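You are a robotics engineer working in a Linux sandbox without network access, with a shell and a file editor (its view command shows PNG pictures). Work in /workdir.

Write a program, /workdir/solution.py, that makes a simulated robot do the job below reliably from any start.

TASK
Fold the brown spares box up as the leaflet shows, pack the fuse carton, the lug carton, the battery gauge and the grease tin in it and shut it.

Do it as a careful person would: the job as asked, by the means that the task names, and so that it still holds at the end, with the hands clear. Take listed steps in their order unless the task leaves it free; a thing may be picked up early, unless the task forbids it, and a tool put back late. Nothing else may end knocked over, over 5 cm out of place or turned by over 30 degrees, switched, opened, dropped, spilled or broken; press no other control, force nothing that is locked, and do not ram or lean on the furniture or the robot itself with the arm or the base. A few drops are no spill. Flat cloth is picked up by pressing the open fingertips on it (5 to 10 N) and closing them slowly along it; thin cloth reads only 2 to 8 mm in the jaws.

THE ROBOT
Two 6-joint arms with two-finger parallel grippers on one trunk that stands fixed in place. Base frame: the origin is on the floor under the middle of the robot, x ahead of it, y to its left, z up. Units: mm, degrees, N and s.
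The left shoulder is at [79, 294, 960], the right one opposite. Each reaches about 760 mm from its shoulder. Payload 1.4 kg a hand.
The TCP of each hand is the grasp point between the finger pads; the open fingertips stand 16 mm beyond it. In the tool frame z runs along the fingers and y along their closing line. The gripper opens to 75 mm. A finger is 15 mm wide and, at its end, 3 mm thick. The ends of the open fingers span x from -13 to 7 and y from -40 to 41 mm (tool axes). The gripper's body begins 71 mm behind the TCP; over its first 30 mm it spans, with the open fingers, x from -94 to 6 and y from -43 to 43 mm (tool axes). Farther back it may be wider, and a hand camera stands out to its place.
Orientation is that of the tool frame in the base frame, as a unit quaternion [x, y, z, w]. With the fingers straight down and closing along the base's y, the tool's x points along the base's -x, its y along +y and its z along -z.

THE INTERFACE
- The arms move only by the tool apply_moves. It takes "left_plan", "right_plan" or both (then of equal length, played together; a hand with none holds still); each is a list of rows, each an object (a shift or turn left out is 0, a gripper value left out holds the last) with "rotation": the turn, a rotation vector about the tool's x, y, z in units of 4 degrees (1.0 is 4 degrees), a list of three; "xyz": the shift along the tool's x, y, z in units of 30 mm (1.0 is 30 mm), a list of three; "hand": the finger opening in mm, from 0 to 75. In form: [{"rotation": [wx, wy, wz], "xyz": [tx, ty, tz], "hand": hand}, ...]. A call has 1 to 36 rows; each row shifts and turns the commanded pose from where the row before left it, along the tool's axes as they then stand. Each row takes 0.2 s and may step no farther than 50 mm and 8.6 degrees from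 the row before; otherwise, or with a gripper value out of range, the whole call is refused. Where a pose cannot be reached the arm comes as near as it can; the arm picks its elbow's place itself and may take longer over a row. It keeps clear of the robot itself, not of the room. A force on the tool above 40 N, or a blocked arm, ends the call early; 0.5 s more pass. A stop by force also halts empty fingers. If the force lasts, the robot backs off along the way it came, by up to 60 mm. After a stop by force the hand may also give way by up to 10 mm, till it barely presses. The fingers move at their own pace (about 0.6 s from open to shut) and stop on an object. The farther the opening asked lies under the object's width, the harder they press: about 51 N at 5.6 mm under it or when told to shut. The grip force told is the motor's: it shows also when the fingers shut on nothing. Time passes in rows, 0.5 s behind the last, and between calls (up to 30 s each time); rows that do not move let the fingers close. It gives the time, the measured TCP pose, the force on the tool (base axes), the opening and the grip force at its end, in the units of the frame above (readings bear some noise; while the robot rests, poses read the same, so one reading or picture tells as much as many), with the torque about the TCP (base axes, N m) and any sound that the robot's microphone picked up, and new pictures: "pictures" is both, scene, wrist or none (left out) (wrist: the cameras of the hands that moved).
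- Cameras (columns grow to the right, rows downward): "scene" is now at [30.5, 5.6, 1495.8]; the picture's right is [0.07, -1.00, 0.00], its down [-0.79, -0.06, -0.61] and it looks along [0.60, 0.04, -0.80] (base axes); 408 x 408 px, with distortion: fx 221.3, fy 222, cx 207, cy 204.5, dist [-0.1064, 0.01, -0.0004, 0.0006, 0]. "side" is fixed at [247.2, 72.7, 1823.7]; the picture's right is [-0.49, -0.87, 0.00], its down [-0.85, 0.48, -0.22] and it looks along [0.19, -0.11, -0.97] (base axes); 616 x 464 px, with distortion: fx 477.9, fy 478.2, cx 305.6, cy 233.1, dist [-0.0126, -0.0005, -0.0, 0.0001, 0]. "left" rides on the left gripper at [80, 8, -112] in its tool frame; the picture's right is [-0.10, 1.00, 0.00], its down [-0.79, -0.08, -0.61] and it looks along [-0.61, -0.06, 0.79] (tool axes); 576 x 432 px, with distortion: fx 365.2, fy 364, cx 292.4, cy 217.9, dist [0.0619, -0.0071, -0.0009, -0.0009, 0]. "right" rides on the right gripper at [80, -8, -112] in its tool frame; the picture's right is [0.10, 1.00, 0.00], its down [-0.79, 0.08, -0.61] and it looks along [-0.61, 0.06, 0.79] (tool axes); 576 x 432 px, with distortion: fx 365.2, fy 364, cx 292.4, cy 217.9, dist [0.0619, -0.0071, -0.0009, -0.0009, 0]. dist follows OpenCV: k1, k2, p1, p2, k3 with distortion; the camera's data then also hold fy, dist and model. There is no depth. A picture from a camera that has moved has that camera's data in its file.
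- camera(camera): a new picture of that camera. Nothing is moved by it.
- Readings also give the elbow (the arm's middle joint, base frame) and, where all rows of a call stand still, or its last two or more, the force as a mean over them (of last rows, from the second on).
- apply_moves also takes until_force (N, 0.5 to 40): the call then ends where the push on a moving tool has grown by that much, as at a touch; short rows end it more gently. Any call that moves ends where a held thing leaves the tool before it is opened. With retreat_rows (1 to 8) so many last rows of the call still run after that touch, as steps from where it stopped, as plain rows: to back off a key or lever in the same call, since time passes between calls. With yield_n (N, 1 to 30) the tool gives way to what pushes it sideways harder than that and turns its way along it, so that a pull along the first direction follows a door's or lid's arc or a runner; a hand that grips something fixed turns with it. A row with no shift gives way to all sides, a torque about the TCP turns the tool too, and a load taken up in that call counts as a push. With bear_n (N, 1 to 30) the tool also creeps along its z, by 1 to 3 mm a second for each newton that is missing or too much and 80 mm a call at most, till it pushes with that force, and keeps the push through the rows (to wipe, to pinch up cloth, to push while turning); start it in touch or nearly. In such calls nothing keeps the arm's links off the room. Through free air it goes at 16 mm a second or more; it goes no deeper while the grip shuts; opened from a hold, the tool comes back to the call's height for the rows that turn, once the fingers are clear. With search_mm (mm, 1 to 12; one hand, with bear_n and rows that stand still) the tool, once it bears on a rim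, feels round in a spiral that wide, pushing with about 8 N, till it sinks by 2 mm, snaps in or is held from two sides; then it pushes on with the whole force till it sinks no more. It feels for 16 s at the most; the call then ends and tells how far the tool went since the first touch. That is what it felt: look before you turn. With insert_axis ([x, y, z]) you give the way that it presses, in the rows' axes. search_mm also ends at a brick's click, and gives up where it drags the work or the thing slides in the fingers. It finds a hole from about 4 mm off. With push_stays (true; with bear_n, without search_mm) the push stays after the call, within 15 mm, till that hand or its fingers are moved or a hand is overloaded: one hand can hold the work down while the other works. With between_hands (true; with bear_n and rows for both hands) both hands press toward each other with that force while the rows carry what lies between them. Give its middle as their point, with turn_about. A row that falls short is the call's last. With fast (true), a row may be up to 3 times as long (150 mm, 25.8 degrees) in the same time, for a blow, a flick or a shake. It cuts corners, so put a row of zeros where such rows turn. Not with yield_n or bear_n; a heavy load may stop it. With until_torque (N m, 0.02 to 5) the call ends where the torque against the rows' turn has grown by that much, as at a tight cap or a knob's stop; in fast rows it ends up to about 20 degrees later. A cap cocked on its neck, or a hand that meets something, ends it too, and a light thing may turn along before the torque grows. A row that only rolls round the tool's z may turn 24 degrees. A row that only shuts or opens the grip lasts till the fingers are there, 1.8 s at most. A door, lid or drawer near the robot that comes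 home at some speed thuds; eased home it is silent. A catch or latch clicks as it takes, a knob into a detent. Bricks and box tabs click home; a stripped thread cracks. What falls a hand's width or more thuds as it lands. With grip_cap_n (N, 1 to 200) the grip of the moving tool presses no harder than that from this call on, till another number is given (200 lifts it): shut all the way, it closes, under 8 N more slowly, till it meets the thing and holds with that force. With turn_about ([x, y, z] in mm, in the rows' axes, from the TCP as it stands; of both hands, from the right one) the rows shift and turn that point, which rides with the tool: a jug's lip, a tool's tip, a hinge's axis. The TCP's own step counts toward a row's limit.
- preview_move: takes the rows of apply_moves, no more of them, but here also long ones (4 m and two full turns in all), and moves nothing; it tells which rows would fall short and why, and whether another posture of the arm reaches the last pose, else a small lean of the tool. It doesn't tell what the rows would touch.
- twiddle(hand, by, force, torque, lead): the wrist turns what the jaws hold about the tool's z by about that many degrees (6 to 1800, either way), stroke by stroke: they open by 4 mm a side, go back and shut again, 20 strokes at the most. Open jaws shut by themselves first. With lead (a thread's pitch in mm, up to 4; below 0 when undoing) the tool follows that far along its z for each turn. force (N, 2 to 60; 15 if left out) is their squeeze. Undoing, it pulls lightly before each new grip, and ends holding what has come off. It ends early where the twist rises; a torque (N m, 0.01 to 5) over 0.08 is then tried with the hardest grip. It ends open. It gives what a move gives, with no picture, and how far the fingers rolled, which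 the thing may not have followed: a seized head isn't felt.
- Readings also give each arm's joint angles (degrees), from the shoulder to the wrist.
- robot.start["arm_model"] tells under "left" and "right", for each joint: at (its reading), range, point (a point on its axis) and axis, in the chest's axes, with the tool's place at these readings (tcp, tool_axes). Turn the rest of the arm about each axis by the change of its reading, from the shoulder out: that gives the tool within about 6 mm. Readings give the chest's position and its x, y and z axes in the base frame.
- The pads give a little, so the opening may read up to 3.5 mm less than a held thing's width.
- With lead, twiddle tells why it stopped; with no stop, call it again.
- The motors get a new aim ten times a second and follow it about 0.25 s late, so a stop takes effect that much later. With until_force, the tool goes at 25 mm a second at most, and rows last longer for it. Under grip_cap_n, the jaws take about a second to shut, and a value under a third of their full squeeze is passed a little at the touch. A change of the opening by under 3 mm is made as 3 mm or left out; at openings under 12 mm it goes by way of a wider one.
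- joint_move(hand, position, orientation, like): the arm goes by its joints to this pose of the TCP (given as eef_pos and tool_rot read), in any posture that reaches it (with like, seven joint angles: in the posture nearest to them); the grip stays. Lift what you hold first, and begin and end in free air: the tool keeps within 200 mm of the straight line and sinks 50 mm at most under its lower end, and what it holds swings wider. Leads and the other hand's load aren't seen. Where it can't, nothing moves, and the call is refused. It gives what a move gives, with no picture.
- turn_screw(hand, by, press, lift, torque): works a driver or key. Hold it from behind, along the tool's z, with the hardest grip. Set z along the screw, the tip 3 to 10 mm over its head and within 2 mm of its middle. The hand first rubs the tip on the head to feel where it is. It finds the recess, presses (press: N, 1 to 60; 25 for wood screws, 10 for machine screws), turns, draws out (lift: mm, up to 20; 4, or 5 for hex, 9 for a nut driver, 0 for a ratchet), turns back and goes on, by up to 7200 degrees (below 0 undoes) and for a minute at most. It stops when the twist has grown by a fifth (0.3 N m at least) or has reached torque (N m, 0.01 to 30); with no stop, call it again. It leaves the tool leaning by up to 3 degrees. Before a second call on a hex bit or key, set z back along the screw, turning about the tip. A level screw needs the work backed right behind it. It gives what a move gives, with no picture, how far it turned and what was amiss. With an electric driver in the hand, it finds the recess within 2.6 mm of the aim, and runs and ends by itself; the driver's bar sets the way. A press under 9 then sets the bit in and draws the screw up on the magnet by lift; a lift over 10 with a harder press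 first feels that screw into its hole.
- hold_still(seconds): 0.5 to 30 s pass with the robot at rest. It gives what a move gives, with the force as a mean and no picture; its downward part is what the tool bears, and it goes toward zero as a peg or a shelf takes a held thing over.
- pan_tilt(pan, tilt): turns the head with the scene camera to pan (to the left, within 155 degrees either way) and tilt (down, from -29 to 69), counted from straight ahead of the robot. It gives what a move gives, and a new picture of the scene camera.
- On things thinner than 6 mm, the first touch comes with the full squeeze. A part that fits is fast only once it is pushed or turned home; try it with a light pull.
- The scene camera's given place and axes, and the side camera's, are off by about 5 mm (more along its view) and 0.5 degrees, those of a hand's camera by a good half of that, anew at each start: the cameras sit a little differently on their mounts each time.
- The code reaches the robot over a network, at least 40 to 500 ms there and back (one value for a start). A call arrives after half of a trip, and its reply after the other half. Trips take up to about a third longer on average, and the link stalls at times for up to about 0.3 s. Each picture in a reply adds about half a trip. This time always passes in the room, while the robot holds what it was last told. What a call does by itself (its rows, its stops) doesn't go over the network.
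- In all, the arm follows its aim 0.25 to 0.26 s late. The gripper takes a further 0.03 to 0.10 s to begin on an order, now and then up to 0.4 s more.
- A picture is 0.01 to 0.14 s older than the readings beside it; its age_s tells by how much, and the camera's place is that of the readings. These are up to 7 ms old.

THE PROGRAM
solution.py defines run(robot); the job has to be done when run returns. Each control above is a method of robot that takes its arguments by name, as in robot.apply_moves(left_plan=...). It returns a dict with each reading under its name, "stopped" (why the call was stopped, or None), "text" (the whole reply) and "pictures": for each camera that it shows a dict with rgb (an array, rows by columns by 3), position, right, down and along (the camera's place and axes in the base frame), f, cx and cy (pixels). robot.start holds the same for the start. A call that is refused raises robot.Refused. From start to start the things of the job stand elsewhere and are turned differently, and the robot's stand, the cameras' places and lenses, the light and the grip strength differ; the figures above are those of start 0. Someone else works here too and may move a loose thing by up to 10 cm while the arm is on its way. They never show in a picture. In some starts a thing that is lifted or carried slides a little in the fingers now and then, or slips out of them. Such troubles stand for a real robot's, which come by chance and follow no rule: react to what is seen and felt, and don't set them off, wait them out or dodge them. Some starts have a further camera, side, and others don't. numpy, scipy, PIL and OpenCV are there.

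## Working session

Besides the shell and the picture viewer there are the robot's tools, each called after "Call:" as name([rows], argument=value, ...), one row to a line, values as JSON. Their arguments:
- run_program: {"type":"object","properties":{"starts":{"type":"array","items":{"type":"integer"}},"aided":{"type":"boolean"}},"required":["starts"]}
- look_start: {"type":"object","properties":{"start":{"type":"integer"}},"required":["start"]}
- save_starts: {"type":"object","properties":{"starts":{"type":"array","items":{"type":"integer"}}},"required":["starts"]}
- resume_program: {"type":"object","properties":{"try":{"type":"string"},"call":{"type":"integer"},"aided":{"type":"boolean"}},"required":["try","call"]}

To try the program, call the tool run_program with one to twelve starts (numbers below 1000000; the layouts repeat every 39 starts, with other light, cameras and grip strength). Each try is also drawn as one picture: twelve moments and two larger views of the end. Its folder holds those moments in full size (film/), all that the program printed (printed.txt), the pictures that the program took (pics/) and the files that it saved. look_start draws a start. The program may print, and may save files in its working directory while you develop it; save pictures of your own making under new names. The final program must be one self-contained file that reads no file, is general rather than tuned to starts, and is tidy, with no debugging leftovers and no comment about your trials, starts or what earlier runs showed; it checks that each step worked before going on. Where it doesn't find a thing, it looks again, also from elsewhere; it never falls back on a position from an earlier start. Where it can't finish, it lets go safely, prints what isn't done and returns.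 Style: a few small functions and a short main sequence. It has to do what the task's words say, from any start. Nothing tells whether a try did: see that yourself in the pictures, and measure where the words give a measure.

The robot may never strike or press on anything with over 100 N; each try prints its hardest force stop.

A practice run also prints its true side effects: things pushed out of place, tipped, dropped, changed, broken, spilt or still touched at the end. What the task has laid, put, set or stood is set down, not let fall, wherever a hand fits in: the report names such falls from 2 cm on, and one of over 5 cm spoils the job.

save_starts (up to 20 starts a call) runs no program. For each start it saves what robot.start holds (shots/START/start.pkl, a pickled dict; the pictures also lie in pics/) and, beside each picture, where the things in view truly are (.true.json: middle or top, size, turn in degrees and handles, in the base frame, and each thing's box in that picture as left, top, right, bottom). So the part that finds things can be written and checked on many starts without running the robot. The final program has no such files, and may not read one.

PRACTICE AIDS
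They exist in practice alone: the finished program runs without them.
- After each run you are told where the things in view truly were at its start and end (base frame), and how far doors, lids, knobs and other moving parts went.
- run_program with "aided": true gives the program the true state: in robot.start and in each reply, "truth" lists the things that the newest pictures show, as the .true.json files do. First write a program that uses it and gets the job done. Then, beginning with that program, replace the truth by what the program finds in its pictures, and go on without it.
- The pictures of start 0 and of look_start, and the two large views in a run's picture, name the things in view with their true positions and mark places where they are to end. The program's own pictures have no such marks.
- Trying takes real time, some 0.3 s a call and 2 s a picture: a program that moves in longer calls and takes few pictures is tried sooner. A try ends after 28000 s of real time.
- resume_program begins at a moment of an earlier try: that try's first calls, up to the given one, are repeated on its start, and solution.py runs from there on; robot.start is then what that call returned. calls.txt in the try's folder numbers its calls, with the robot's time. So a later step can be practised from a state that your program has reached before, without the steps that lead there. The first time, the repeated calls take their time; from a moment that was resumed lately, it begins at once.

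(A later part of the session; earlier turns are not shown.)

```bash
cd /workdir && cat src/f_plan.py src/g_move.py src/h_cal.py
```

```text
# ---------------------------------------------------------------- planning: which arm, which way, and where the box has to lie

PRESS_TILTS, PRESS_TURNS = map(np.array, zip(*(
    (tilt, frame(turned(az * EZ) @ vec(sind(tilt), 0, -cosd(tilt)), turned(roll * EZ) @ EX))
    for tilt in (0, 15, 30, 45) for az in range(0, 360, 45 if tilt else 360) for roll in range(0, 360, 45))))
ENOUGH, AMPLE = 5, 18


class Task:
    """One thing to do to the box. Its ways are (cost, way); path gives a way's key steps; result, the angles after it."""
    touches, after, hold, held, result, tried, tries, finished = (), (), 0, None, {}, (), 4, False

    def ready(self):
        return all(task.finished for task in self.after)

    def costs(self):
        """What each arm and way costs; one that was tried before costs more."""
        return np.array([[cost + 4 * self.tried.count((i, k)) for k, (cost, _) in enumerate(self.ways)] for i in (0, 1)])

    def swept(self, box):
        """The box as it comes nearest to the hand that holds it down."""
        return box

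    def limits(self, world, places):
        """The most room that each place, arm and way can have, for the sake of what else is to be done."""
        return 30

    def footing(self, way):
        """Points of the box frame that have to lie on the table."""
        return [(0, 0)]


def arm_room(world, arm, steps, hand=HAND_OUTLINE, items=None):
    """How far an arm keeps from its joints' limits, its trunk, the other arm and the things on the table at each step."""
    balls, items = arm.balls(steps, hand), world.item_balls() if items is None else items
    low = np.where(balls[..., 3] > 14, balls[..., 2] - balls[..., 3] - (balls[..., 3] > 25) * 15, np.inf).min(-1)
    aims, spring = arm.aims(steps), arm.load(steps) / STIFFNESS
    give = norm(chain(arm.root, arm.angles(steps) + spring)[0] - steps.p)
    return least(2 * joint_margin(aims) + 2, 2 * joint_margin(aims - spring) + 4, (118 - give) / 2.5, trunk_gap(balls) - 18,
                 trunk_gap(arm_balls(chain(ROOTS[arm.side], aims), steps.opening, hand)) - 12,
                 3 * (low - TABLE) + 3, world.table.leaflet_gap(balls) - 10, 2 * gap(balls, items) + 10,
                 gap(balls, world.other(arm).parked) - 30, 30)


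def placed(places, points, free=False):
    """Box frame points, or free vectors, for each of many places (x, y, yaw) of the box."""
    moved = np.einsum('pij,...j->p...i', turned(places[:, 2:] * EZ), points)
    return moved if free else moved + (places * (1, 1, 0)).reshape((-1,) + (1,) * (points.ndim - 1) + (3,))


def unplaced(places, balls):
    """Each place's set of balls in the frame of the box that lies there."""
    return with_radii((balls[..., :3] - (places * (1, 1, 0))[:, None]) @ turned(places[:, 2:] * EZ), balls[..., 3])


def way_rooms(world, task, places):
    """The room that each place, arm and way leaves for a task."""
    box, ready = world.box.moved(0, 0, 0), task.ready()
    steps = stack([stack(task.path(box, way)) for _, way in task.ways])
    fixed = 3 * box.gap(hand_balls(*steps.parts[:3]), task.touches).min(-1) + 12 if ready else 30
    footing = placed(places, np.array([[(x, y, 0) for x, y in task.footing(way)] for _, way in task.ways]))
    fixed = np.minimum(fixed, footing[..., 0].min(-1) - world.table.edge)
    steps = Step(placed(places, steps.p), placed(places, steps.R.swapaxes(-1, -2), True).swapaxes(-1, -2),
                 np.broadcast_to(steps.opening, (len(places),) + steps.opening.shape),
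                 placed(places, steps.force, True), placed(places, steps.moment, True))
    rooms = np.full((len(places), 2, len(task.ways)), -99.)
    for i, arm in enumerate(world.arms):
        near = np.nonzero((fixed > 0) & (joint_margin(arm.angles(steps)).min(-1) > -3))
        if len(near[0]):
            wrist = arm.balls(steps[near], HAND_OUTLINE)[:, :, len(HAND_OUTLINE):].reshape(len(near[0]), -1, 4)
            rooms[:, i][near] = least(fixed[near], arm_room(world, arm, steps[near]).min(-1),
                                      2 * box.gap(unplaced(places[near[0]], wrist), box.flat()))
    return np.minimum(rooms, task.limits(world, places))


def presses(world, arm, box, tips, force, items=None):
    """Steps with which a shut hand can press on these points, their room and their cost."""
    spot, turn = np.indices((len(tips), len(PRESS_TURNS))).reshape(2, -1)
    R, force = PRESS_TURNS[turn], np.tile(-force * EZ, (len(spot), 1))
    steps = Step(tips[spot] - R @ TIP, R, 0. * spot, force, cross(R @ TIP, force) / 1000)
    near = (joint_margin(arm.angles(steps)) > 0) & (tips[spot, 0] > world.table.edge + 12)
    steps, cost = steps[near], (.15 * PRESS_TILTS[turn] + .5 * spot)[near]
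    return steps, least(arm_room(world, arm, steps, items=items), arm_room(world, arm, steps.but(60 * EZ), items=items),
                        2 * box.gap(arm.balls(steps)[:, ::2], box.flat())), cost


def apart(arm, steps, other, other_steps):
    """The room between two arms, as they stand and as they are aimed."""
    return np.minimum(gap(arm.balls(steps), other.balls(other_steps)) - 12,
                      gap(arm.aimed_balls(steps), other.aimed_balls(other_steps)) - 20)


def best_hold(world, box, task, arm, way):
    """The best step for the other hand to hold the box down with, and its room."""
    holder, path = world.other(arm), stack(task.path(box, way)[:task.held])
    swept = task.swept(box)
    steps, room, cost = presses(world, holder, swept, box.spots(task.holds(way)), task.hold)
    room = np.minimum(room, gap(holder.balls(steps, HAND_OUTLINE), arm.balls(path, HAND_OUTLINE)) - 25)
    best = np.argsort(cost - room)[:25]
    if not len(best):
        return None, -99
    room = least(room[best], apart(holder, steps[best], arm, path), 2 * swept.gap(holder.balls(steps[best]), box.flat()))
    if task.held:
        room = least(room, *(apart(holder, steps[best].back(d), arm, path[-1:]) for d in (0, 55)))
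    k = np.argmax(room - cost[best] * (room > ENOUGH))
    return steps[best[k]], room[k]


def best_plan(world, box, task, need):
    """The numbers of the arm and the way, and the other hand's hold, to do a task where this box lies; or None."""
    rooms = way_rooms(world, task, vec(*box.place)[None])[0]
    order = np.argsort((task.costs() - rooms).ravel())
    for i, k in [ik for ik in zip(*np.unravel_index(order, rooms.shape)) if rooms[ik] >= need][:4]:
        hold, room = best_hold(world, box, task, world.arms[i], task.ways[k][1]) if task.hold else (None, need)
        if room >= need:
            return i, k, hold


def lying_room(world, places):
    """For places of the box: the room to the leaflet, to the table's edge and the trunk, and to each loose item."""
    box = world.box.moved(0, 0, 0)
    corners = placed(places, box.corners())
    weight = placed(places, np.average([box.outline(n).mean(0) for n in PANELS], 0, [AREAS[n] for n in PANELS]))
    firm = least(weight[:, 0] - 45, places[:, 0] - 55) - world.table.edge
    clear = np.minimum(norm(corners[..., :2]).min(-1) - 130, trunk_gap(with_radii(corners, 20)))
    return (world.table.leaflet_gap(with_radii(corners, 25)), np.minimum(firm, clear),
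            box.gap(unplaced(places, world.item_balls())[:, :, None]))


def slide_paths(world, start, places, count):
    """The box's way to each place, drawn back from the leaflet where need be."""
    paths = start + (places - start)[:, None] * np.linspace(0, 1, count)[:, None]
    back = np.minimum(lying_room(world, paths.reshape(-1, 3))[0], 0).reshape(-1, count)
    paths[:, 1:, 0] += 1.05 * back[:, 1:]
    return paths


def slide_rooms(world, start, places):
    """For slides to these places: whether the box stays on the table, and which items are in its way."""
    _, firm, items = lying_room(world, slide_paths(world, start, places, 7)[:, 1:].reshape(-1, 3))
    items = items.reshape(len(places), 6, len(world.items)) - vec(0, 0, 0, 0, 0, 40)[:, None]
    return firm.reshape(-1, 6).min(1) > -10, (items < 0).any(1)


def slide_length(start, places):
    return norm((places - start) * (1, 1, 4))


def open_places(world):
    """Places where the box can lie, and be slid on from."""
    box, edge = world.box, world.table.edge
    places = np.array(list(itertools.product(np.arange(max(edge + 62, 260), min(edge + 340, 620), 20),
                                             np.arange(-225, 251, 50) + world.rng.uniform(0, 50),
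                                             box.yaw + (np.arange(-180, 181, 15) if box.handles() else ZERO[:1]))))
    places = places[np.minimum(*lying_room(world, places)[:2]) > 5]
    if box.handles():
        grips = [way_rooms(world, Handle(name), places) for name in box.handles()]
        places = places[np.max(grips, axis=(0, 2, 3)) > ENOUGH + 6]
    return places


def good_places(world, tasks, places):
    """Those of the places where a task that is due can be done, the ones that suit most tasks first."""
    box, start = world.box, vec(*world.box.place)
    rooms = np.array([way_rooms(world, task, places).max((1, 2), initial=-99) for task in tasks])
    ready = np.array([task.ready() for task in tasks])
    score = np.where(ready, 1, .4) @ np.interp(rooms, (ENOUGH, AMPLE, 30), (0, 1, 1.1))
    score -= 1.5 * slide_rooms(world, start, places)[1].sum(1) + slide_length(start, places) / 500
    for need, count in ((AMPLE, 25), (ENOUGH + 4, 120)):
        fresh = (rooms[ready] >= need).any(0)
        for _ in range(min(count, fresh.sum())):
            k = np.argmax(score + 99 * fresh)
            if fresh[k] and any(best_plan(world, box.moved(*places[k]), task, need * .7)
                                for task, room in zip(tasks, rooms[:, k]) if room >= need and task.ready()):
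                yield places[k]
                fresh &= slide_length(places[k], places) > 110
            fresh[k] = False
# ---------------------------------------------------------------- moving the arms and the box

def route(world, arm, goal, wide):
    """Steps through free air to a goal, keeping wider of the box by so much."""
    other, start, end = world.other(arm), arm.angles(arm.step), arm.angles(goal)
    others = np.vstack([other.balls(other.step), other.aimed_balls(other.step)])
    count = int(abs((end - start) * vec(1, 1, 1, .5, .5, .4)).max() / 4) + 3
    s, rng, best = np.linspace(0, 1, count)[:, None], np.random.default_rng(0), (-99, None)
    for tries, spread in ((1, 0), (30, .6), (40, 1.2), (60, 2.2)):
        bends = spread * rng.normal(size=(2, tries, 1, 6)) * vec(8, 8, 8, 12, 12, 25)
        q = start + s * (end - start) + sind(180 * s) * (bends[0] + spread * vec(0, -8, -4, 10, 0, 0))
        q += sind(360 * s) * bends[1] / 2
        openings = np.tile(arm.step.opening + s[:, 0] * (goal.opening - arm.step.opening), (tries, 1))
        steps = Step(*chain(arm.root, q)[:2], openings, 0 * q[..., :3], 0 * q[..., :3])
        balls = arm.balls(steps)
        room = least(arm_room(world, arm, steps, HAND), gap(balls, others) - 20, world.box.gap(balls) - 5 - wide,
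                     (balls[..., 2] - balls[..., 3]).min(-1) - TABLE - 20 - wide)
        spare = room.min(1) - min(12, room[0, 0] - 2, room[0, -1] - 2)
        if spare.max() > best[0]:
            best = spare.max(), steps[spare.argmax()]
        if best[0] >= 0:
            break
    if best[0] < -10:
        raise Trouble('there is no free way for the %s arm' % arm.side)
    return [best[1][i] for i in range(1, count)]


def travel(world, arm, goal, wide=0):
    arm.go(*route(world, arm, goal, wide), pace=32 - .5 * wide)


def approach(world, arm, goal, wide=0):
    """Travel to a place over the box; gives the box as the hand sees it from there."""
    travel(world, arm, goal, wide)
    return world.look(arm)


def park(world, *arms):
    """Bring arms out of the way, and the robot's aim for them back in step with ours."""
    for arm in arms:
        if norm(arm.step.p - arm.home.p) > 10:
            travel(world, arm, arm.home)
        if abs(arm.q - arm.wish).max() > 2:
            arm.read(arm.robot.joint_move(hand=arm.side, position=arm.sent[0].tolist(),
                                          orientation=Rotation.from_matrix(arm.sent[1]).as_quat().tolist()))


def press_down(world, arm, step):
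    """Bring a shut hand down on the card."""
    approach(world, arm, step.but(60 * EZ))
    arm.go(step.but(6 * EZ), pace=15)
    arm.go(step.but(), step, pace=4)


def lift_off(arm):
    arm.go(arm.step.but(), arm.step.but(60 * EZ), pace=10)
# ---------------------------------------------------------------- calibration on the flat blank

def viewpoints(world, arm, count, tries=5000):
    """Varied poses from which the hand's camera sees much of the blank's outline."""
    rng, box, P = np.random.default_rng(0), world.box, world.box.edges()[0][world.box.contours(ROOTS['left'])[0]][::2]
    R = turned(turned(rng.uniform(0, 360, (tries, 1)) * EZ)[..., 0] * rng.uniform(0, 42, (tries, 1))) @ DOWN
    R = R @ turned(rng.uniform(0, 360, (tries, 1)) * EZ)
    p = box.t + rng.uniform((-170, -210, 80), (170, 330, 160), (tries, 3)) @ box.R.T
    steps = Step(p, R, np.full(tries, 75.), 0 * p, 0 * p)
    steps = steps[arm_room(world, arm, steps) > 22]
    Y = (P - (steps.p + steps.R @ arm.camera[1])[:, None]) @ steps.R @ arm.camera[0]
    seen = (abs(Y[..., 0]) < .72 * Y[..., 2]) & (abs(Y[..., 1] + .3 * Y[..., 2]) < .25 * Y[..., 2]) & (Y[..., 2] < 380)
    balls, other = arm.balls(steps, HAND_OUTLINE), world.other(arm)
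    free = ((balls[..., 2] - balls[..., 3]).min(-1) > TABLE + 55) & (gap(balls, other.balls(other.step)) > 70)
    free &= box.gap(balls) > 50
    found = [k for k in np.nonzero(free & (seen.sum(1) > 35))[0] if np.linalg.eigvalsh(np.cov(P[seen[k], :2].T))[0] > 400]
    if len(found) < count:
        raise Trouble('the blank is out of reach')
    steps, merit = steps[found], seen[found].sum(1) / 5
    q = arm.angles(steps) * vec(2, 2, 2, 1, 1, .6)
    far, chosen = norm(q[:, None] - q), [merit.argmax()]
    while len(chosen) < count:
        chosen.append(np.argmax(far[chosen].min(0) + merit))
    order = [chosen.pop(0)]
    while chosen:
        order.append(chosen.pop(np.argmin(far[order[-1], chosen])))
    return [steps[k] for k in order]


def sighting(view, box, rough):
    """A view's true pose, found from the flat blank, with its weight matrix; None if too little fits."""
    view.place()
    if rough:
        rough_match(view, box)
    fit = fit_box([view], box, (0, 0), (15, 5), reaches=(14, 10, 6, 4, 3, 3))
    spread = fit.doubt[3:, 3:] + np.diag(np.repeat((.6, .15), 3) ** 2)
    return (view, view.R, view.t, np.linalg.cholesky(np.linalg.inv(spread)).T) if fit.support > 55 else None


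def adjust(arm, sightings, tips=None):
    """Fit an arm's joint offsets, give, camera mount and root to the sightings; gives the median misfit."""
    spread = np.r_[.7, 1, 1, 3, 3, 3, 0, .03, .05, .1, .1, 0, 3, 3, 3, .4, .4, .4, 12, 8, 5]

    def misfit(x):
        arm.offset, flex, arm.mount, shift = np.split(x * spread, (6, 12, 18))
        arm.flex, arm.root, r = FLEX + flex, ROOTS[arm.side] + shift, [x]
        for view, R, t, W in sightings:
            Q, p = view.modelled()
            r.append(W @ np.r_[p - t, turn_of(Q @ R.T)])
        if tips is not None:
            r.append((sightings[0][0].tip_pixels() - tips).ravel() / 1.2)
        return np.concatenate(r)
    x = least_squares(misfit, np.zeros(len(spread)), loss='soft_l1', f_scale=2, max_nfev=15).x
    return np.median(abs(misfit(x)[len(x):])) if sightings else np.inf


def calibrate(world, arm):
    """Learn where an arm truly is from its camera's views of the flat blank."""
    box, views, sightings, lags = world.box, [], [], []
    for step in viewpoints(world, arm, 12):
        try:
            travel(world, arm, step)
        except Trouble:
            continue
        views.append(HandView(arm))
        lags.append(arm.q - arm.wish + arm.droop)
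        arm.droop = np.mean(lags, axis=0)
        sightings += filter(None, [sighting(views[-1], box, rough=True)])
        adjust(arm, sightings)
        arm.step = Step(*chain(arm.root, arm.aim + arm.joint_error(arm.aim, 0, 0))[:2], 75)
    park(world, arm)
    for rough in (True, False):
        sightings = list(filter(None, (sighting(view, box, rough) for view in views)))
        misfit = adjust(arm, sightings, fingertips(views) if sightings else None)
    return misfit if len(sightings) > 5 else np.inf
```

```bash
cd /workdir && cat src/i_fold.py
```

```text
# ---------------------------------------------------------------- the folds

def crease_line(box, name, along):
    """A point of a panel's crease, the crease's axis, and the way out from it over the flat blank."""
    parent, hinge, axis, _ = PANELS[name]
    return box.at(*(hinge + along * axis), parent), box.way(*axis, parent), box.way(*cross(EZ, axis), parent)


def astride(out, outer, tilt, roll):
    """Fingers down and closing along out, with this finger outermost; tilted along the crease and rolled about it."""
    return turned(roll * cross(out, EZ)) @ turned(-tilt * out) @ frame(-EZ, outer * cross(EZ, out))


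class Pinch(Task):
    """Start a flat panel's fold: one fingertip presses beside the crease, the other's pad rolls the edge up."""
    inset, squeeze, press, roll, ease, tries = 5, 20, 14, 49, 0, 14

    def __init__(self, name, width, goal, shift, after=()):
        self.name, self.width, self.goal, self.after, self.result = name, width, goal, after, {name: goal}
        self.ways = [(.1 * abs(along), (along, outer)) for along in (0, shift, -shift) for outer in (1, -1)]
        self.touches = [n for n in PANELS if name in lineage(n)] + lineage(name)

    def __str__(self):
        return 'lifting the ' + title(self.name)

    def done(self, box):
        return box.angles[self.name] >= self.goal - self.ease * len(self.tried)

    def step(self, box, way, roll, opening, inset, lift=0, inner=0, outer=0, moment=0):
        along, finger = way
        point, axis, out = crease_line(box, self.name, along)
        tip = point - inset * out + (HALF + lift) * EZ
        step = with_tip(tip, astride(out, finger, 0, roll), opening, -finger)
        return step.pushing(-inner * EZ, tip, moment * axis).pushing(-outer * EZ, step.tip(finger))

    def hover(self, box, way):
        return self.step(box, way, -3, 75, 14, 60)

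    def path(self, box, way):
        return [self.hover(box, way), self.step(box, way, -4, self.width + self.inset + 4, self.inset, 0, self.press, 3),
                self.step(box, way, self.roll, self.width, 0, 0, self.press, 0, .25)]

    def footing(self, way):
        point, _, out = crease_line(Box(0, 0, 0), self.name, way[0])
        return [(point + d * out)[:2] for d in (-20, self.width + 10)]

    def do(self, world, arm, way, _):
        box = approach(world, arm, self.hover(world.box, way))
        rest, (point, axis, out) = box.angles[self.name], crease_line(box, self.name, way[0])
        opening, roll = self.width * cosd(rest) + self.inset + 3.5, self.roll if rest < 26 else 30
        at, level, d, press = partial(self.step, box, way), -np.degrees(np.arcsin(3 / opening)), self.inset, self.press

        def inset():
            return np.clip((point - arm.pose().tip(-way[1])) @ out, -5, 20)
        arm.go(at(level, opening, d, 30), at(level, opening, d, 8), pace=15)
        d += self.inset - inset()
        arm.go(at(level, opening, d, 5), at(level, opening, d), at(level, opening, d, 0, press / 2, press / 2 - 1), pace=4)
        level += turn_of(arm.pose().R @ arm.step.R.T) @ axis
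        d, lift = inset(), (arm.pose().tip(-way[1]) - arm.step.tip(-way[1]))[2]
        arm.go(at(level, opening, d, lift, press - 1, 3), pace=4)
        arm.grip = self.squeeze
        arm.go(*[at(level, opening - 5 - self.inset + d, d, lift, press - 1, 3)] * 3, pace=3)
        d, width = inset(), arm.width
        arm.go(at(level + 2, width, d, lift, press, 0, .12), at(roll, width, d, lift, press, 0, .25), pace=80)
        print(' w%.0f>%.0f d%.0f>%.0f' % (width, arm.width, d, inset()), end='')
        d = inset()
        arm.go(at(roll / 2, arm.width, d, lift, 8), pace=25)
        arm.grip = 0
        arm.go(at(roll / 2, opening + 4, d, lift, 2), at(10, opening + 4, d, 20), pace=8)
        arm.go(self.hover(box, way), pace=20)


class TopPinch(Pinch):
    """The fingertip keeps off the narrow wall top, or the inner wall's crease would give; the hand rolls between the ears."""
    inset, squeeze, press, roll, ease = 9, 15, 16, 42, .8

    def __init__(self, ears):
        super().__init__('top', 53.3, 17, 0, ears)
        self.ways, self.touches = [(0, (24, -1)), (0, (-24, 1))], self.touches + [ear.name for ear in ears]


class Twist(Task):
    """Take a panel by its faces and fold it far past square, since the card springs back."""

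    def __init__(self, name, goal=0, after=()):
        self.name, self.goal, self.after, self.result = name, goal, after, {name: 87}
        self.touches = [n for n in PANELS if name in lineage(n)]

    def __str__(self):
        return 'folding the ' + title(self.name)

    def done(self, box):
        return box.angles[self.name] >= self.goal - 2.5 * len(self.tried)

    def step(self, box, way, angle, opening, back=0):
        tip, lean, finger = way
        box, z = box.bent({self.name: angle}), turned(lean * EZ) @ cross(PANELS[self.name][2], EZ)
        R = frame(box.way(*z, self.name), finger * box.way(*cross(EZ, z), self.name))
        return with_tip(box.at(*tip, HALF, self.name) - back * R[:, 2], R, opening)

    def check_grip(self, arm):
        arm.wait()
        if arm.width < .8:
            raise Trouble('the fingers missed the ' + title(self.name))


class Handle(Twist):
    """A raised panel that hinges on one lying on the table; pushing down on the crease keeps that one there."""

    def __init__(self, name, goal=0, after=()):
        super().__init__(name, goal, after)
        _, hinge, axis, outline = PANELS[name]
        self.out = cross(EZ, axis)
        self.width = ((outline - hinge) @ self.out).max()
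        depth = max(19, self.width - 27)
        self.ways = [(.1 * abs(lean) + .05 * abs(along), ((hinge + along * axis + depth * self.out)[:2], lean, finger))
                     for along in (0, 30, -30) for lean in (0, 15, -15, 30, -30, 45, -45) for finger in (1, -1)]

    def loaded(self, box, way, angle, moment=0, down=8):
        point, axis, _ = crease_line(box, self.name, 0)
        step = self.step(box, way, angle, 3)
        return step.pushing(-down * EZ, point + axis * ((step.tip() - point) @ axis), moment * axis)

    def path(self, box, way):
        return [self.step(box, way, 82, 55, 45), self.step(box, way, 82, 55), self.loaded(box, way, 87, 0, 3)]

    def footing(self, way):
        return [way[0] - 20 * self.out[:2]]

    def take(self, world, arm, way):
        box = approach(world, arm, self.step(world.box, way, 82, 55, 45))
        rest, out = box.angles[self.name], crease_line(box, self.name, 0)[2]
        shift = out * max(0, self.width * cosd(rest) - 21) - EZ * np.interp(rest, (35, 60), (7, 0))
        arm.go(*(step.but(shift) for step in Handle.path(self, box, way)[:2]))
        arm.grip = 200
        arm.go(self.loaded(box, way, 87, 0, 3), pace=6)
        self.check_grip(arm)
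        return box

    def leave(self, world, arm, way, box):
        arm.grip, world.box = 0, box
        arm.go(self.step(box, way, 89, 55))
        arm.go(self.step(box, way, 85, 55, 45))


class Wall(Handle):
    def __init__(self, name, goal, after, turns):
        super().__init__(name, goal, after)
        self.turns = turns
        self.result.update({ear: -28 for ear in PANELS if PANELS[ear][0] == name})

    def path(self, box, way):
        return super().path(box, way)[::2] + [self.loaded(box, way, *turn) for turn in (self.turns[0], self.turns[-1])]

    def footing(self, way):
        return [way[0] - d * self.out[:2] for d in (10, 140)]

    def do(self, world, arm, way, _):
        box = self.take(world, arm, way)
        arm.go(*(self.loaded(box, way, *turn) for turn in self.turns), pace=8)
        world.robot.hold_still(seconds=20)
        arm.go(self.loaded(box, way, 120, 0, 5), self.loaded(box, way, 90, 0, 3))
        self.leave(world, arm, way, box)


def best_handle(world, path, need):
    """The handle, arm and way that take the box along a path, or None."""
    found = []
    for handle in map(Handle, world.box.handles()):
        rooms, costs = way_rooms(world, handle, path).min(0), handle.costs()
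        found += [(rooms[i, k] - costs[i, k], handle, world.arms[i], handle.ways[k][1]) for i, k in np.argwhere(rooms >= need)]
    return max(found, key=lambda option: option[0])[1:] if found else None


def best_tow(world, tips, shift, items=None):
    """The arm and its step to pull a thing along with a fingertip on one of these points."""
    found = []
    for arm in world.arms:
        steps, room, cost = presses(world, arm, world.box, tips, 7, items)
        room = least(room, *(arm_room(world, arm, steps.but(shift + up * EZ), items=items) for up in (0, 60)))
        found += [(room[k] - cost[k], arm, steps[k]) for k in np.argsort(cost - room)[:1] if room[k] > ENOUGH]
    return max(found, key=lambda option: option[0])[1:] if found else None


def tow(world, arm, step, shift):
    press_down(world, arm, step)
    arm.go(*(step.but(part * shift).pushing(step.force + 3.3 * unit(shift)) for part in (.1, 1)), pace=8)
    lift_off(arm)
    park(world, arm)


def slide(world, handle, arm, way, path):
    """Slide the box along a path by a raised side."""
    world.before = {handle.name: world.box.angles[handle.name]}
    box = handle.take(world, arm, way).bent({handle.name: max(45, world.before[handle.name])})
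    boxes = [box.moved(*p) for p in path + np.linspace(vec(*box.place) - path[0], 0, len(path))]
    drag = .8 + .3 * len(world.packed)
    arm.go(*(handle.loaded(b, way, 89, 0, 1).pushing(drag * unit(b.t - a.t)) for a, b in zip(boxes, boxes[1:])), pace=18)
    handle.leave(world, arm, way, boxes[-1])
    park(world, arm)


def sliding(world, start, place, need=ENOUGH):
    """A move that takes the box from one place to another, or None."""
    path = slide_paths(world, start, place[None], int(slide_length(start, place) / 35) + 3)[0]
    grip, shift = best_handle(world, path, need), (place - start) * (1, 1, 0)
    if grip:
        return partial(slide, world, *grip, path)
    if abs(place[2] - start[2]) < 1:
        grip = best_tow(world, world.box.moved(*start).spots([(0, 45), (30, 45), (-30, 45)]), shift)
        return grip and partial(tow, world, *grip, shift)


def first_leg(world, goal, places, legs):
    """The goal, or a place on the way at which to change grip, and the move that takes the box there; or None."""
    start = vec(*world.box.place)
    (firm, blocked), gone, left = slide_rooms(world, start, places), slide_length(start, places), slide_length(goal, places)
    firm &= (gone > 15) & (left < slide_length(start, goal) - 80 if legs > 2 else slide_rooms(world, goal, places)[0])
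    detour = (left + gone / (legs - 1) + 200 * blocked.sum(1)) * world.rng.uniform(1, 1.3, len(places)) * (left > 0)
    for k in [k for k in np.argsort(detour) if firm[k]][:25 * legs]:
        move = sliding(world, start, places[k])
        if move and (legs > 2 or not left[k] or sliding(world, places[k], goal, ENOUGH + 5)):
            return places[k], move


class Ear(Twist):
    """An ear of a standing side, taken from above while the other hand holds the box down."""
    hold = 12

    def __init__(self, name, goal, after):
        super().__init__(name, goal, after)
        self.s, self.f = name[1], PANELS[name][2][0]
        self.ways = [(.1 * abs(lean - 10) + 4 * (finger < 0),
                      (vec(138 - 16 * cosd(lean), 112 - 16 * sind(lean)) * (self.s, self.f),
                       self.s * self.f * (lean - 90), self.s * self.f * finger))
                     for finger, leans in ((1, (-15, 0, 15, 30, 45)), (-1, (15, 25, 35, 45))) for lean in leans]

    def path(self, box, way):
        if not self.ready():
            box = box.bent({('side', self.s): 88, self.name: -30})
        rest = box.angles[self.name]
        return [self.step(box, way, *at) for at in ((rest, 30, 40), (rest, 30), (.7 * rest + 46, 3),
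                                                    (.3 * rest + 107, 3), (153, 3), (85, 20, 40))]

    def holds(self, way):
        return [(x, y) for y in (-self.f * 45, 110, 170, -100, 240) for x in (-60 * self.s, 0, 60 * self.s)]

    def do(self, world, arm, way, hold):
        box = approach(world, arm, self.path(world.box, way)[0])
        rest, (point, axis, _) = box.angles[self.name], crease_line(box, self.name, 0)
        lever = (point - hold.tip()) * (1, 1, 0)

        def turning(angle, moment):
            force = 1000 * moment * axis[2] * cross(lever, EZ) / (lever @ lever)
            return self.step(box, way, angle, 3).pushing(force, point, moment * axis)
        arm.go(*self.path(box, way)[:2])
        arm.grip = 200
        arm.go(turning(rest, 0))
        self.check_grip(arm)
        arm.go(*(turning(angle, .08) for angle in np.linspace(rest, 153, 14)[1:]), turning(153, .25), pace=10)
        world.robot.hold_still(seconds=10)
        arm.go(*(turning(angle, 0) for angle in (136, 119, 102, 85)))
        arm.grip = 0
        arm.go(self.step(box, way, 85, 20))
        arm.go(self.step(box, way, 85, 20, 40))
```

```bash
cd /workdir && cat src/j_roll.py
```

```text
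class Push(Task):
    """Push panels up and over with one fingertip, while the other hand holds the base down.

    A row is the fingertip's place (inward from the base's crease, up), the hand's outward lean, its opening,
    and its force (inward, up)."""
    ways = [(.15 * abs(tilt) + .1 * abs(x), (x, outer, tilt))
            for x in (0, 25, -25) for outer in (1, -1) for tilt in (0, 15, -15)]

    def step(self, box, way, inward, up, lean, opening=0, push=0, rise=0):
        x, outer, tilt = way
        out, tip = box.way(0, self.end), box.at(x, self.end * (76.5 - inward), up)
        return with_tip(tip, astride(out, outer, tilt, -lean), opening, -outer).pushing(rise * EZ - push * out, tip)


def slope(angle):
    """A direction (inward, up), counted from straight out over the flat blank."""
    return vec(-cosd(angle), sind(angle))


def crease_moment(rest, angle):
    """In N mm, for one of the long creases."""
    return 240 * np.clip((angle - rest) / (.56 * rest + 17), 0, 1)


class Roll(Push):
    """The front wall goes up, and its top and the inner wall over the ears, till the tabs click home."""
    hold, end, result = 15, -1, {'front': 90, 'top': 81, 'inner': 99, ('front ear', 1): 90, ('front ear', -1): 90}
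    touches = 'base', *result
    # the angles of front wall, top and inner wall; the fingertip's depth past the edge, the lean and the opening
    STATES = [(9, 42, 0, 17, 25, 0), (21, 55, 0, 17, 25, 0), (38, 64, 0, 17, 20, 20), (57, 70, 0, 16, 15, 40),
              (73, 75, 0, 15, 12, 46), (85, 81, 0, 14, 10, 48), (88, 90, 12, 13, 8, 48), (88, 90, 31, 12, 4, 44),
              (88, 90, 48, 11, -2, 44)]

    def __init__(self, after):
        self.after = after

    def __str__(self):
        return 'rolling the front wall over'

    def done(self, box):
        return box.angles['front'] > 80 and box.angles['top'] + box.angles['inner'] > 120

    def row(self, rests, front, top, inner, depth, lean, opening):
        knee = 48.2 * slope(front)
        edge = knee + 6.7 * slope(front + top) + 46.6 * slope(front + top + inner)
        face = max(front + top + inner, 99 - lean)
        tip = edge - depth * slope(face) - 3 * slope(face + 90)
        levers = np.array([(-y, x) for x, y in (tip if face > 99 - lean else edge) - np.array([(0, 0), knee])])
        force = np.linalg.solve(-levers, (crease_moment(rests[0], front), crease_moment(rests[1], top)))
        return tip[0], max(4, tip[1] + HALF), lean, opening, *force

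    def rows(self, box):
        rests = [box.angles[name] for name in ('front', 'top', 'inner')] if self.ready() else (0, 19, 0)
        loaded = rests[0] + 8, min(90, 1.36 * rests[1] + 11), 1.45 * rests[2] + 11
        inward, up = self.row(rests, *np.maximum(rests, (0, 10, 0)), 17, 25, 0)[:2]
        return [(inward - 20, up + 45, 25), (inward - 20, up + 6, 25), (inward - 18, up, 25), (inward, up, 25, 0, .7)] + [
            self.row(rests, *np.maximum(state[:3], loaded), *state[3:]) for state in self.STATES if state[0] > rests[0]]

    def path(self, box, way):
        rows = self.rows(box)
        return [self.step(box, way, *row) for row in rows[:1] + rows[:1:-2][::-1] + [(10, 17, -22, 18, 3, -12), (12, 75, 0, 35)]]

    def footing(self, way):
        return [(way[0], y) for y in (-200, 0, 70)]

    def holds(self, way):
        return [(way[0] + x, y) for y in (45, 62, 25) for x in (0, 25, -25)]

    def do(self, world, arm, way, hold):
        box = approach(world, arm, self.path(world.box, way)[0])

        def go(*rows, pace=6):
            arm.go(*(self.step(box, way, *row) for row in rows), pace=pace)
        go(self.rows(box)[1], pace=15)
        go(*self.rows(box)[2:])
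        arm.clicked = False
        for _ in range(3):
            arm.grip = 50
            go(*[(10, 17, -10, 15, 4, -4)] * 5, pace=4)
            go((10, 17, -10, 15, 3, -12), (10, 17, -22, 18, 3, -12), pace=4)
            for arm.grip in (25, 14):
                go(*[(10, 17, -22, 18, 3, -12)] * 3)
            if arm.clicked:
                world.before = {}
                break
            go((10, 17, -10, 15, 4, -2))
        arm.grip = 0
        go((12, 17, -20, 35))
        go((12, 75, 0, 35), pace=12)


class Lift(Handle):
    """Raise the lid off the table by its flap."""
    hold = 10

    def __init__(self, after):
        super().__init__('flap', 0, after)
        self.touches, self.result = ['flap'], {'back': 19, 'lid': 0, 'flap': 46}

    def __str__(self):
        return 'raising the lid'

    def done(self, box):
        return box.angles['back'] + box.angles['lid'] > 14

    def raised(self, box, way, angle, force=1.5, flap=60, moment=0):
        box = box.bent({'back': .85 * angle, 'lid': .15 * angle})
        return self.step(box, way, flap, 3).pushing(force * box.way(0, 0, 1, 'lid'), moment=moment * box.way(1, 0))

    def path(self, box, way):
        return super().path(box, way)[::2] + [self.raised(box, way, angle) for angle in (35, 66)]

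    def holds(self, way):
        return [(x, y) for y in (30, 0, 55) for x in (0, 45, -45)]

    def do(self, world, arm, way, hold):
        box = self.take(world, arm, way)
        arm.go(*(self.raised(box, way, angle) for angle in np.linspace(6, 66, 11)), pace=10)
        if box.angles['flap'] > 56:
            arm.go(self.raised(box, way, 64, 2.3, 22, -.22), pace=6)
        arm.go(*(self.raised(box, way, angle, 0, 52) for angle in (54, 42, 30)))
        arm.grip = 0
        arm.go(arm.step.but(opening=55))
        arm.go(arm.step.back(45))


def by_ridge(back, lid, angle, along):
    """A fingertip's place (inward, up) against a face that leaves the ridge of lid and flap at this angle."""
    return vec(0, HALF) + 48.1 * slope(back) + 143 * slope(back + lid) + along * slope(angle) - 3 * slope(angle + 90)


class Raise(Push):
    """Push the lid on till the back wall stands."""
    hold, end, expected, farthest, result = 10, 1, (20, 0), 116, {'back': 40, 'lid': 8}
    touches = 'back', 'lid', 'flap'
    # the lid's angle from the table, and the hand's lean
    STATES = (40, 45), (62, 40), (84, 32), (102, 25), (116, 25)

    def __init__(self, after):
        self.after = after

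    def __str__(self):
        return 'raising the back wall'

    def done(self, box):
        return box.angles['back'] > 32

    def rests(self, box):
        return vec(box.angles['back'], box.angles['lid']) if self.ready() else vec(*self.expected)

    def creases(self, box, angle):
        """How the back wall and the lid share an angle when the lid is pushed."""
        rests = self.rests(box)
        gives = (.56 * rests + 17) * (1, .8)
        back = min(90, angle - rests[1] - gives[1] * np.clip((angle - rests.sum()) / gives.sum(), 0, 1))
        return back, angle - back

    def row(self, box, angle, lean, force=0):
        """The fingertip 20 mm under the ridge, pushing square to the lid."""
        tip = by_ridge(*self.creases(box, angle), max(angle, 105 - lean), -20)
        return *tip, lean, 0, *force * slope(max(angle, 50) + 90)

    def rows(self, box):
        rest = self.rests(box).sum()
        inward, up, lean = self.row(box, rest, np.interp(rest, *zip(*self.STATES)))[:3]
        return [(inward - 55, up + 30, lean), (inward - 30, up, lean), (inward, up, lean, 0, .7, 0)] + [
            self.row(box, *state, 1.6) for state in self.STATES if state[0] > rest + 8]

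    def path(self, box, way):
        return [self.step(box, way, *row) for row in self.rows(box)]

    def swept(self, box):
        return box.bent(dict(zip(('back', 'lid'), self.creases(box, self.farthest))))

    def holds(self, way):
        return [(x, y) for y in (-10, 2, -22) for x in (0, 40, -40)]

    def push(self, world, arm, way):
        box = approach(world, arm, self.path(world.box, way)[0])
        arm.go(*Raise.path(self, box, way), pace=8)
        return box

    def do(self, world, arm, way, hold):
        box = self.push(world, arm, way)
        arm.go(*(self.step(box, way, *self.row(box, *state)) for state in self.STATES[3:0:-1]))
        arm.go(arm.step.but(box.way(0, 45, 15)))


class Tuck(Push):
    """A fingertip from the front bends the flap of the lowered lid, and leads its edge in behind the front wall."""
    end, touches = 1, list(PANELS)
    ways = [(.15 * abs(tilt) + .1 * abs(lean - 45), (outer, tilt, lean))
            for outer in (1, -1) for tilt in (0, 15, -15, 30, -30) for lean in (45, 33)]
    # the angles of lid and flap
    STATES = (158, 30), (158, 62), (158, 76), (159, 88), (159.5, 98), (163.5, 98), (167.5, 98)

    def at(self, box, way, angle, flap):
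        rest = box.angles['flap']
        back, flap = np.interp(flap, (60, 90), (89, 86)), max(flap, rest)
        tip = by_ridge(back, angle - back, angle + flap, 25) + vec(2, 0)
        toward = unit(48.1 * slope(back) - tip)
        force = toward * (.5 + .9 * crease_moment(rest, flap) / 25 / (toward @ slope(angle + flap + 90)))
        return self.step(box, (0, *way[:2]), *tip, -way[2], 0, *force)

    def path(self, box, way):
        steps = [self.at(box, way, *state) for state in self.STATES]
        return [steps[0].back(60), steps[0].back(12)] + steps


class Shut(Raise):
    """Bring the lid down and press on its hinge, which anchors the box while the other hand tucks the flap in."""
    touches = 'back', 'lid', 'flap', 'top', 'inner', 'front', ('wing', 1), ('wing', -1)
    ways = [way for way in Push.ways if not way[1][0]]
    expected, farthest, held, result = (40, 7), 125, -6, {'back': 88, 'lid': 93, 'flap': 86}
    # the lid's angle; the hand's lean and opening, and its force halfway along the lid
    DOWN = (116, 25, 20, 3, -1.5), (125, 25, 56, 2.2, -3.5), (138, 25, 56, 1.6, -3.2), (149, 25, 56, 1.1, -3.3), (158, 22, 56, .8, -3.4)

    def __str__(self):
        return 'shutting the lid'

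    def done(self, box):
        return box.angles['back'] + box.angles['lid'] > 172

    def astride(self, box, way, angle, opening, front, rear):
        """Both fingertips on the lid, the rear one by the hinge, pressing with these forces."""
        step = self.step(box, way, *by_ridge(88, angle - 88, angle, opening - 127), 180 - angle, opening, 1.5, -front)
        return step.pushing(-rear * EZ, step.tip(way[1]))

    def path(self, box, way):
        rows = [(*by_ridge(*self.creases(box, angle), angle, -71), *rest) for angle, *rest in self.DOWN]
        return super().path(box, way) + [self.step(box, way, *row) for row in rows] + [
            self.astride(box, way, *state) for state in ((160, 56, 1, 15), (168, 56, 1, 15), (182, 56, 10, 6))]

    def limits(self, world, places):
        return way_rooms(world, Tuck(), places).max(2)[:, ::-1, None]

    def holds(self, way):
        return [(x, y, 19) for y in (-20, -34) for x in (-32, 32, -48, 48)]

    def tucking_way(self, world, arm, anchor):
        tuck, i = Tuck(), world.arms.index(arm)
        near = [apart(arm, stack(tuck.path(world.box, way)), world.other(arm), anchor).min() for _, way in tuck.ways]
        rooms = np.minimum(way_rooms(world, tuck, vec(*world.box.place)[None])[0, i], np.add(near, 12))
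        return tuck.ways[np.argmax(rooms - tuck.costs()[i])][1]

    def tuck(self, world, arm, way, helper, helper_way):
        """Gives whether the flap's edge went in."""
        box, trim = world.box, ZERO
        steps = Tuck().path(box, helper_way)
        opening = np.clip(norm((arm.pose().tip(-way[1]) - box.at(0, 76.5, 51)) @ box.R * (0, 1, 1)) - 16, 40, 66)
        arm.go(*(self.astride(box, way, 158, opening, *forces) for forces in ((3.4, 0), (2, 7))), pace=4)
        anchored = arm.pose().tip(way[1])
        probe(world, arm, box, way[1], helper)
        helper.go(steps[1], pace=10)
        for (angle, flap), step in zip(Tuck.STATES, steps[2:]):
            anchor = self.astride(box, way, angle, opening, 1, np.interp(flap, (40, 80), (9, 15)))
            for _ in range(5):
                play({arm: [anchor], helper: [step.but(trim).pushing(step.force)]}, 4)
                slid = max(0, (arm.pose().tip(way[1]) - anchored) @ box.R[:, 1] - 3.5)
                short = (step.tip() - helper.pose().tip()) @ box.R + slid * EY
                probe(world, arm, box, way[1], helper, short)
                if flap < 90 or short[1] < 1.5 and abs(short[2]) < 4:
                    break
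                trim = trim + box.way(0, *short[1:].clip(-5, 8))
        inside = short[1] < 4 and short[2] > -7
        play({arm: [self.astride(box, way, 168, opening, 1 + 6 * inside, 9)] * 2,
              helper: [step.but(trim).pushing(step.force), step.but(box.way(0, -14, 8))]}, 5)
        probe(world, arm, box, way[1], helper)
        helper.go(steps[0])
        if inside:
            arm.go(*(self.astride(box, way, angle, opening, 10, 6) for angle in (169, 182, 182, 182)), pace=4)
        probe(world, arm, box, way[1], helper)
        return inside

    def do(self, world, arm, way, hold):
        box, helper = self.push(world, arm, way), world.other(arm)
        *down, anchor, _, _ = self.path(box, way)[-len(self.DOWN) - 3:]
        arm.go(*down[:2], pace=6)
        probe(world, arm, box, way[1], helper)
        helper.go(helper.step.but(), pace=4)
        helper.go(helper.step.back(55))
        world.box = self.swept(box)
        helper_way = self.tucking_way(world, helper, anchor)
        travel(world, helper, Tuck().path(box, helper_way)[0])
        probe(world, arm, box, way[1], helper)
        arm.go(*down[2:], pace=6)
        world.box = box.bent({'back': 88, 'lid': 70})
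        world.look(helper)
        probe(world, arm, box, way[1], helper)
        inside = self.tuck(world, arm, way, helper, helper_way)
        world.box = world.box.bent({'back': 88, 'lid': 70})
        park(world, helper)
        if not inside:
            arm.go(*(step.but() for step in down[:0:-1]), down[0].but(box.way(0, 50, 20)), pace=8)
            world.box = world.box.bent({'back': 52, 'lid': 50})
            raise Trouble('the flap did not go in')
        lift_off(arm)
```

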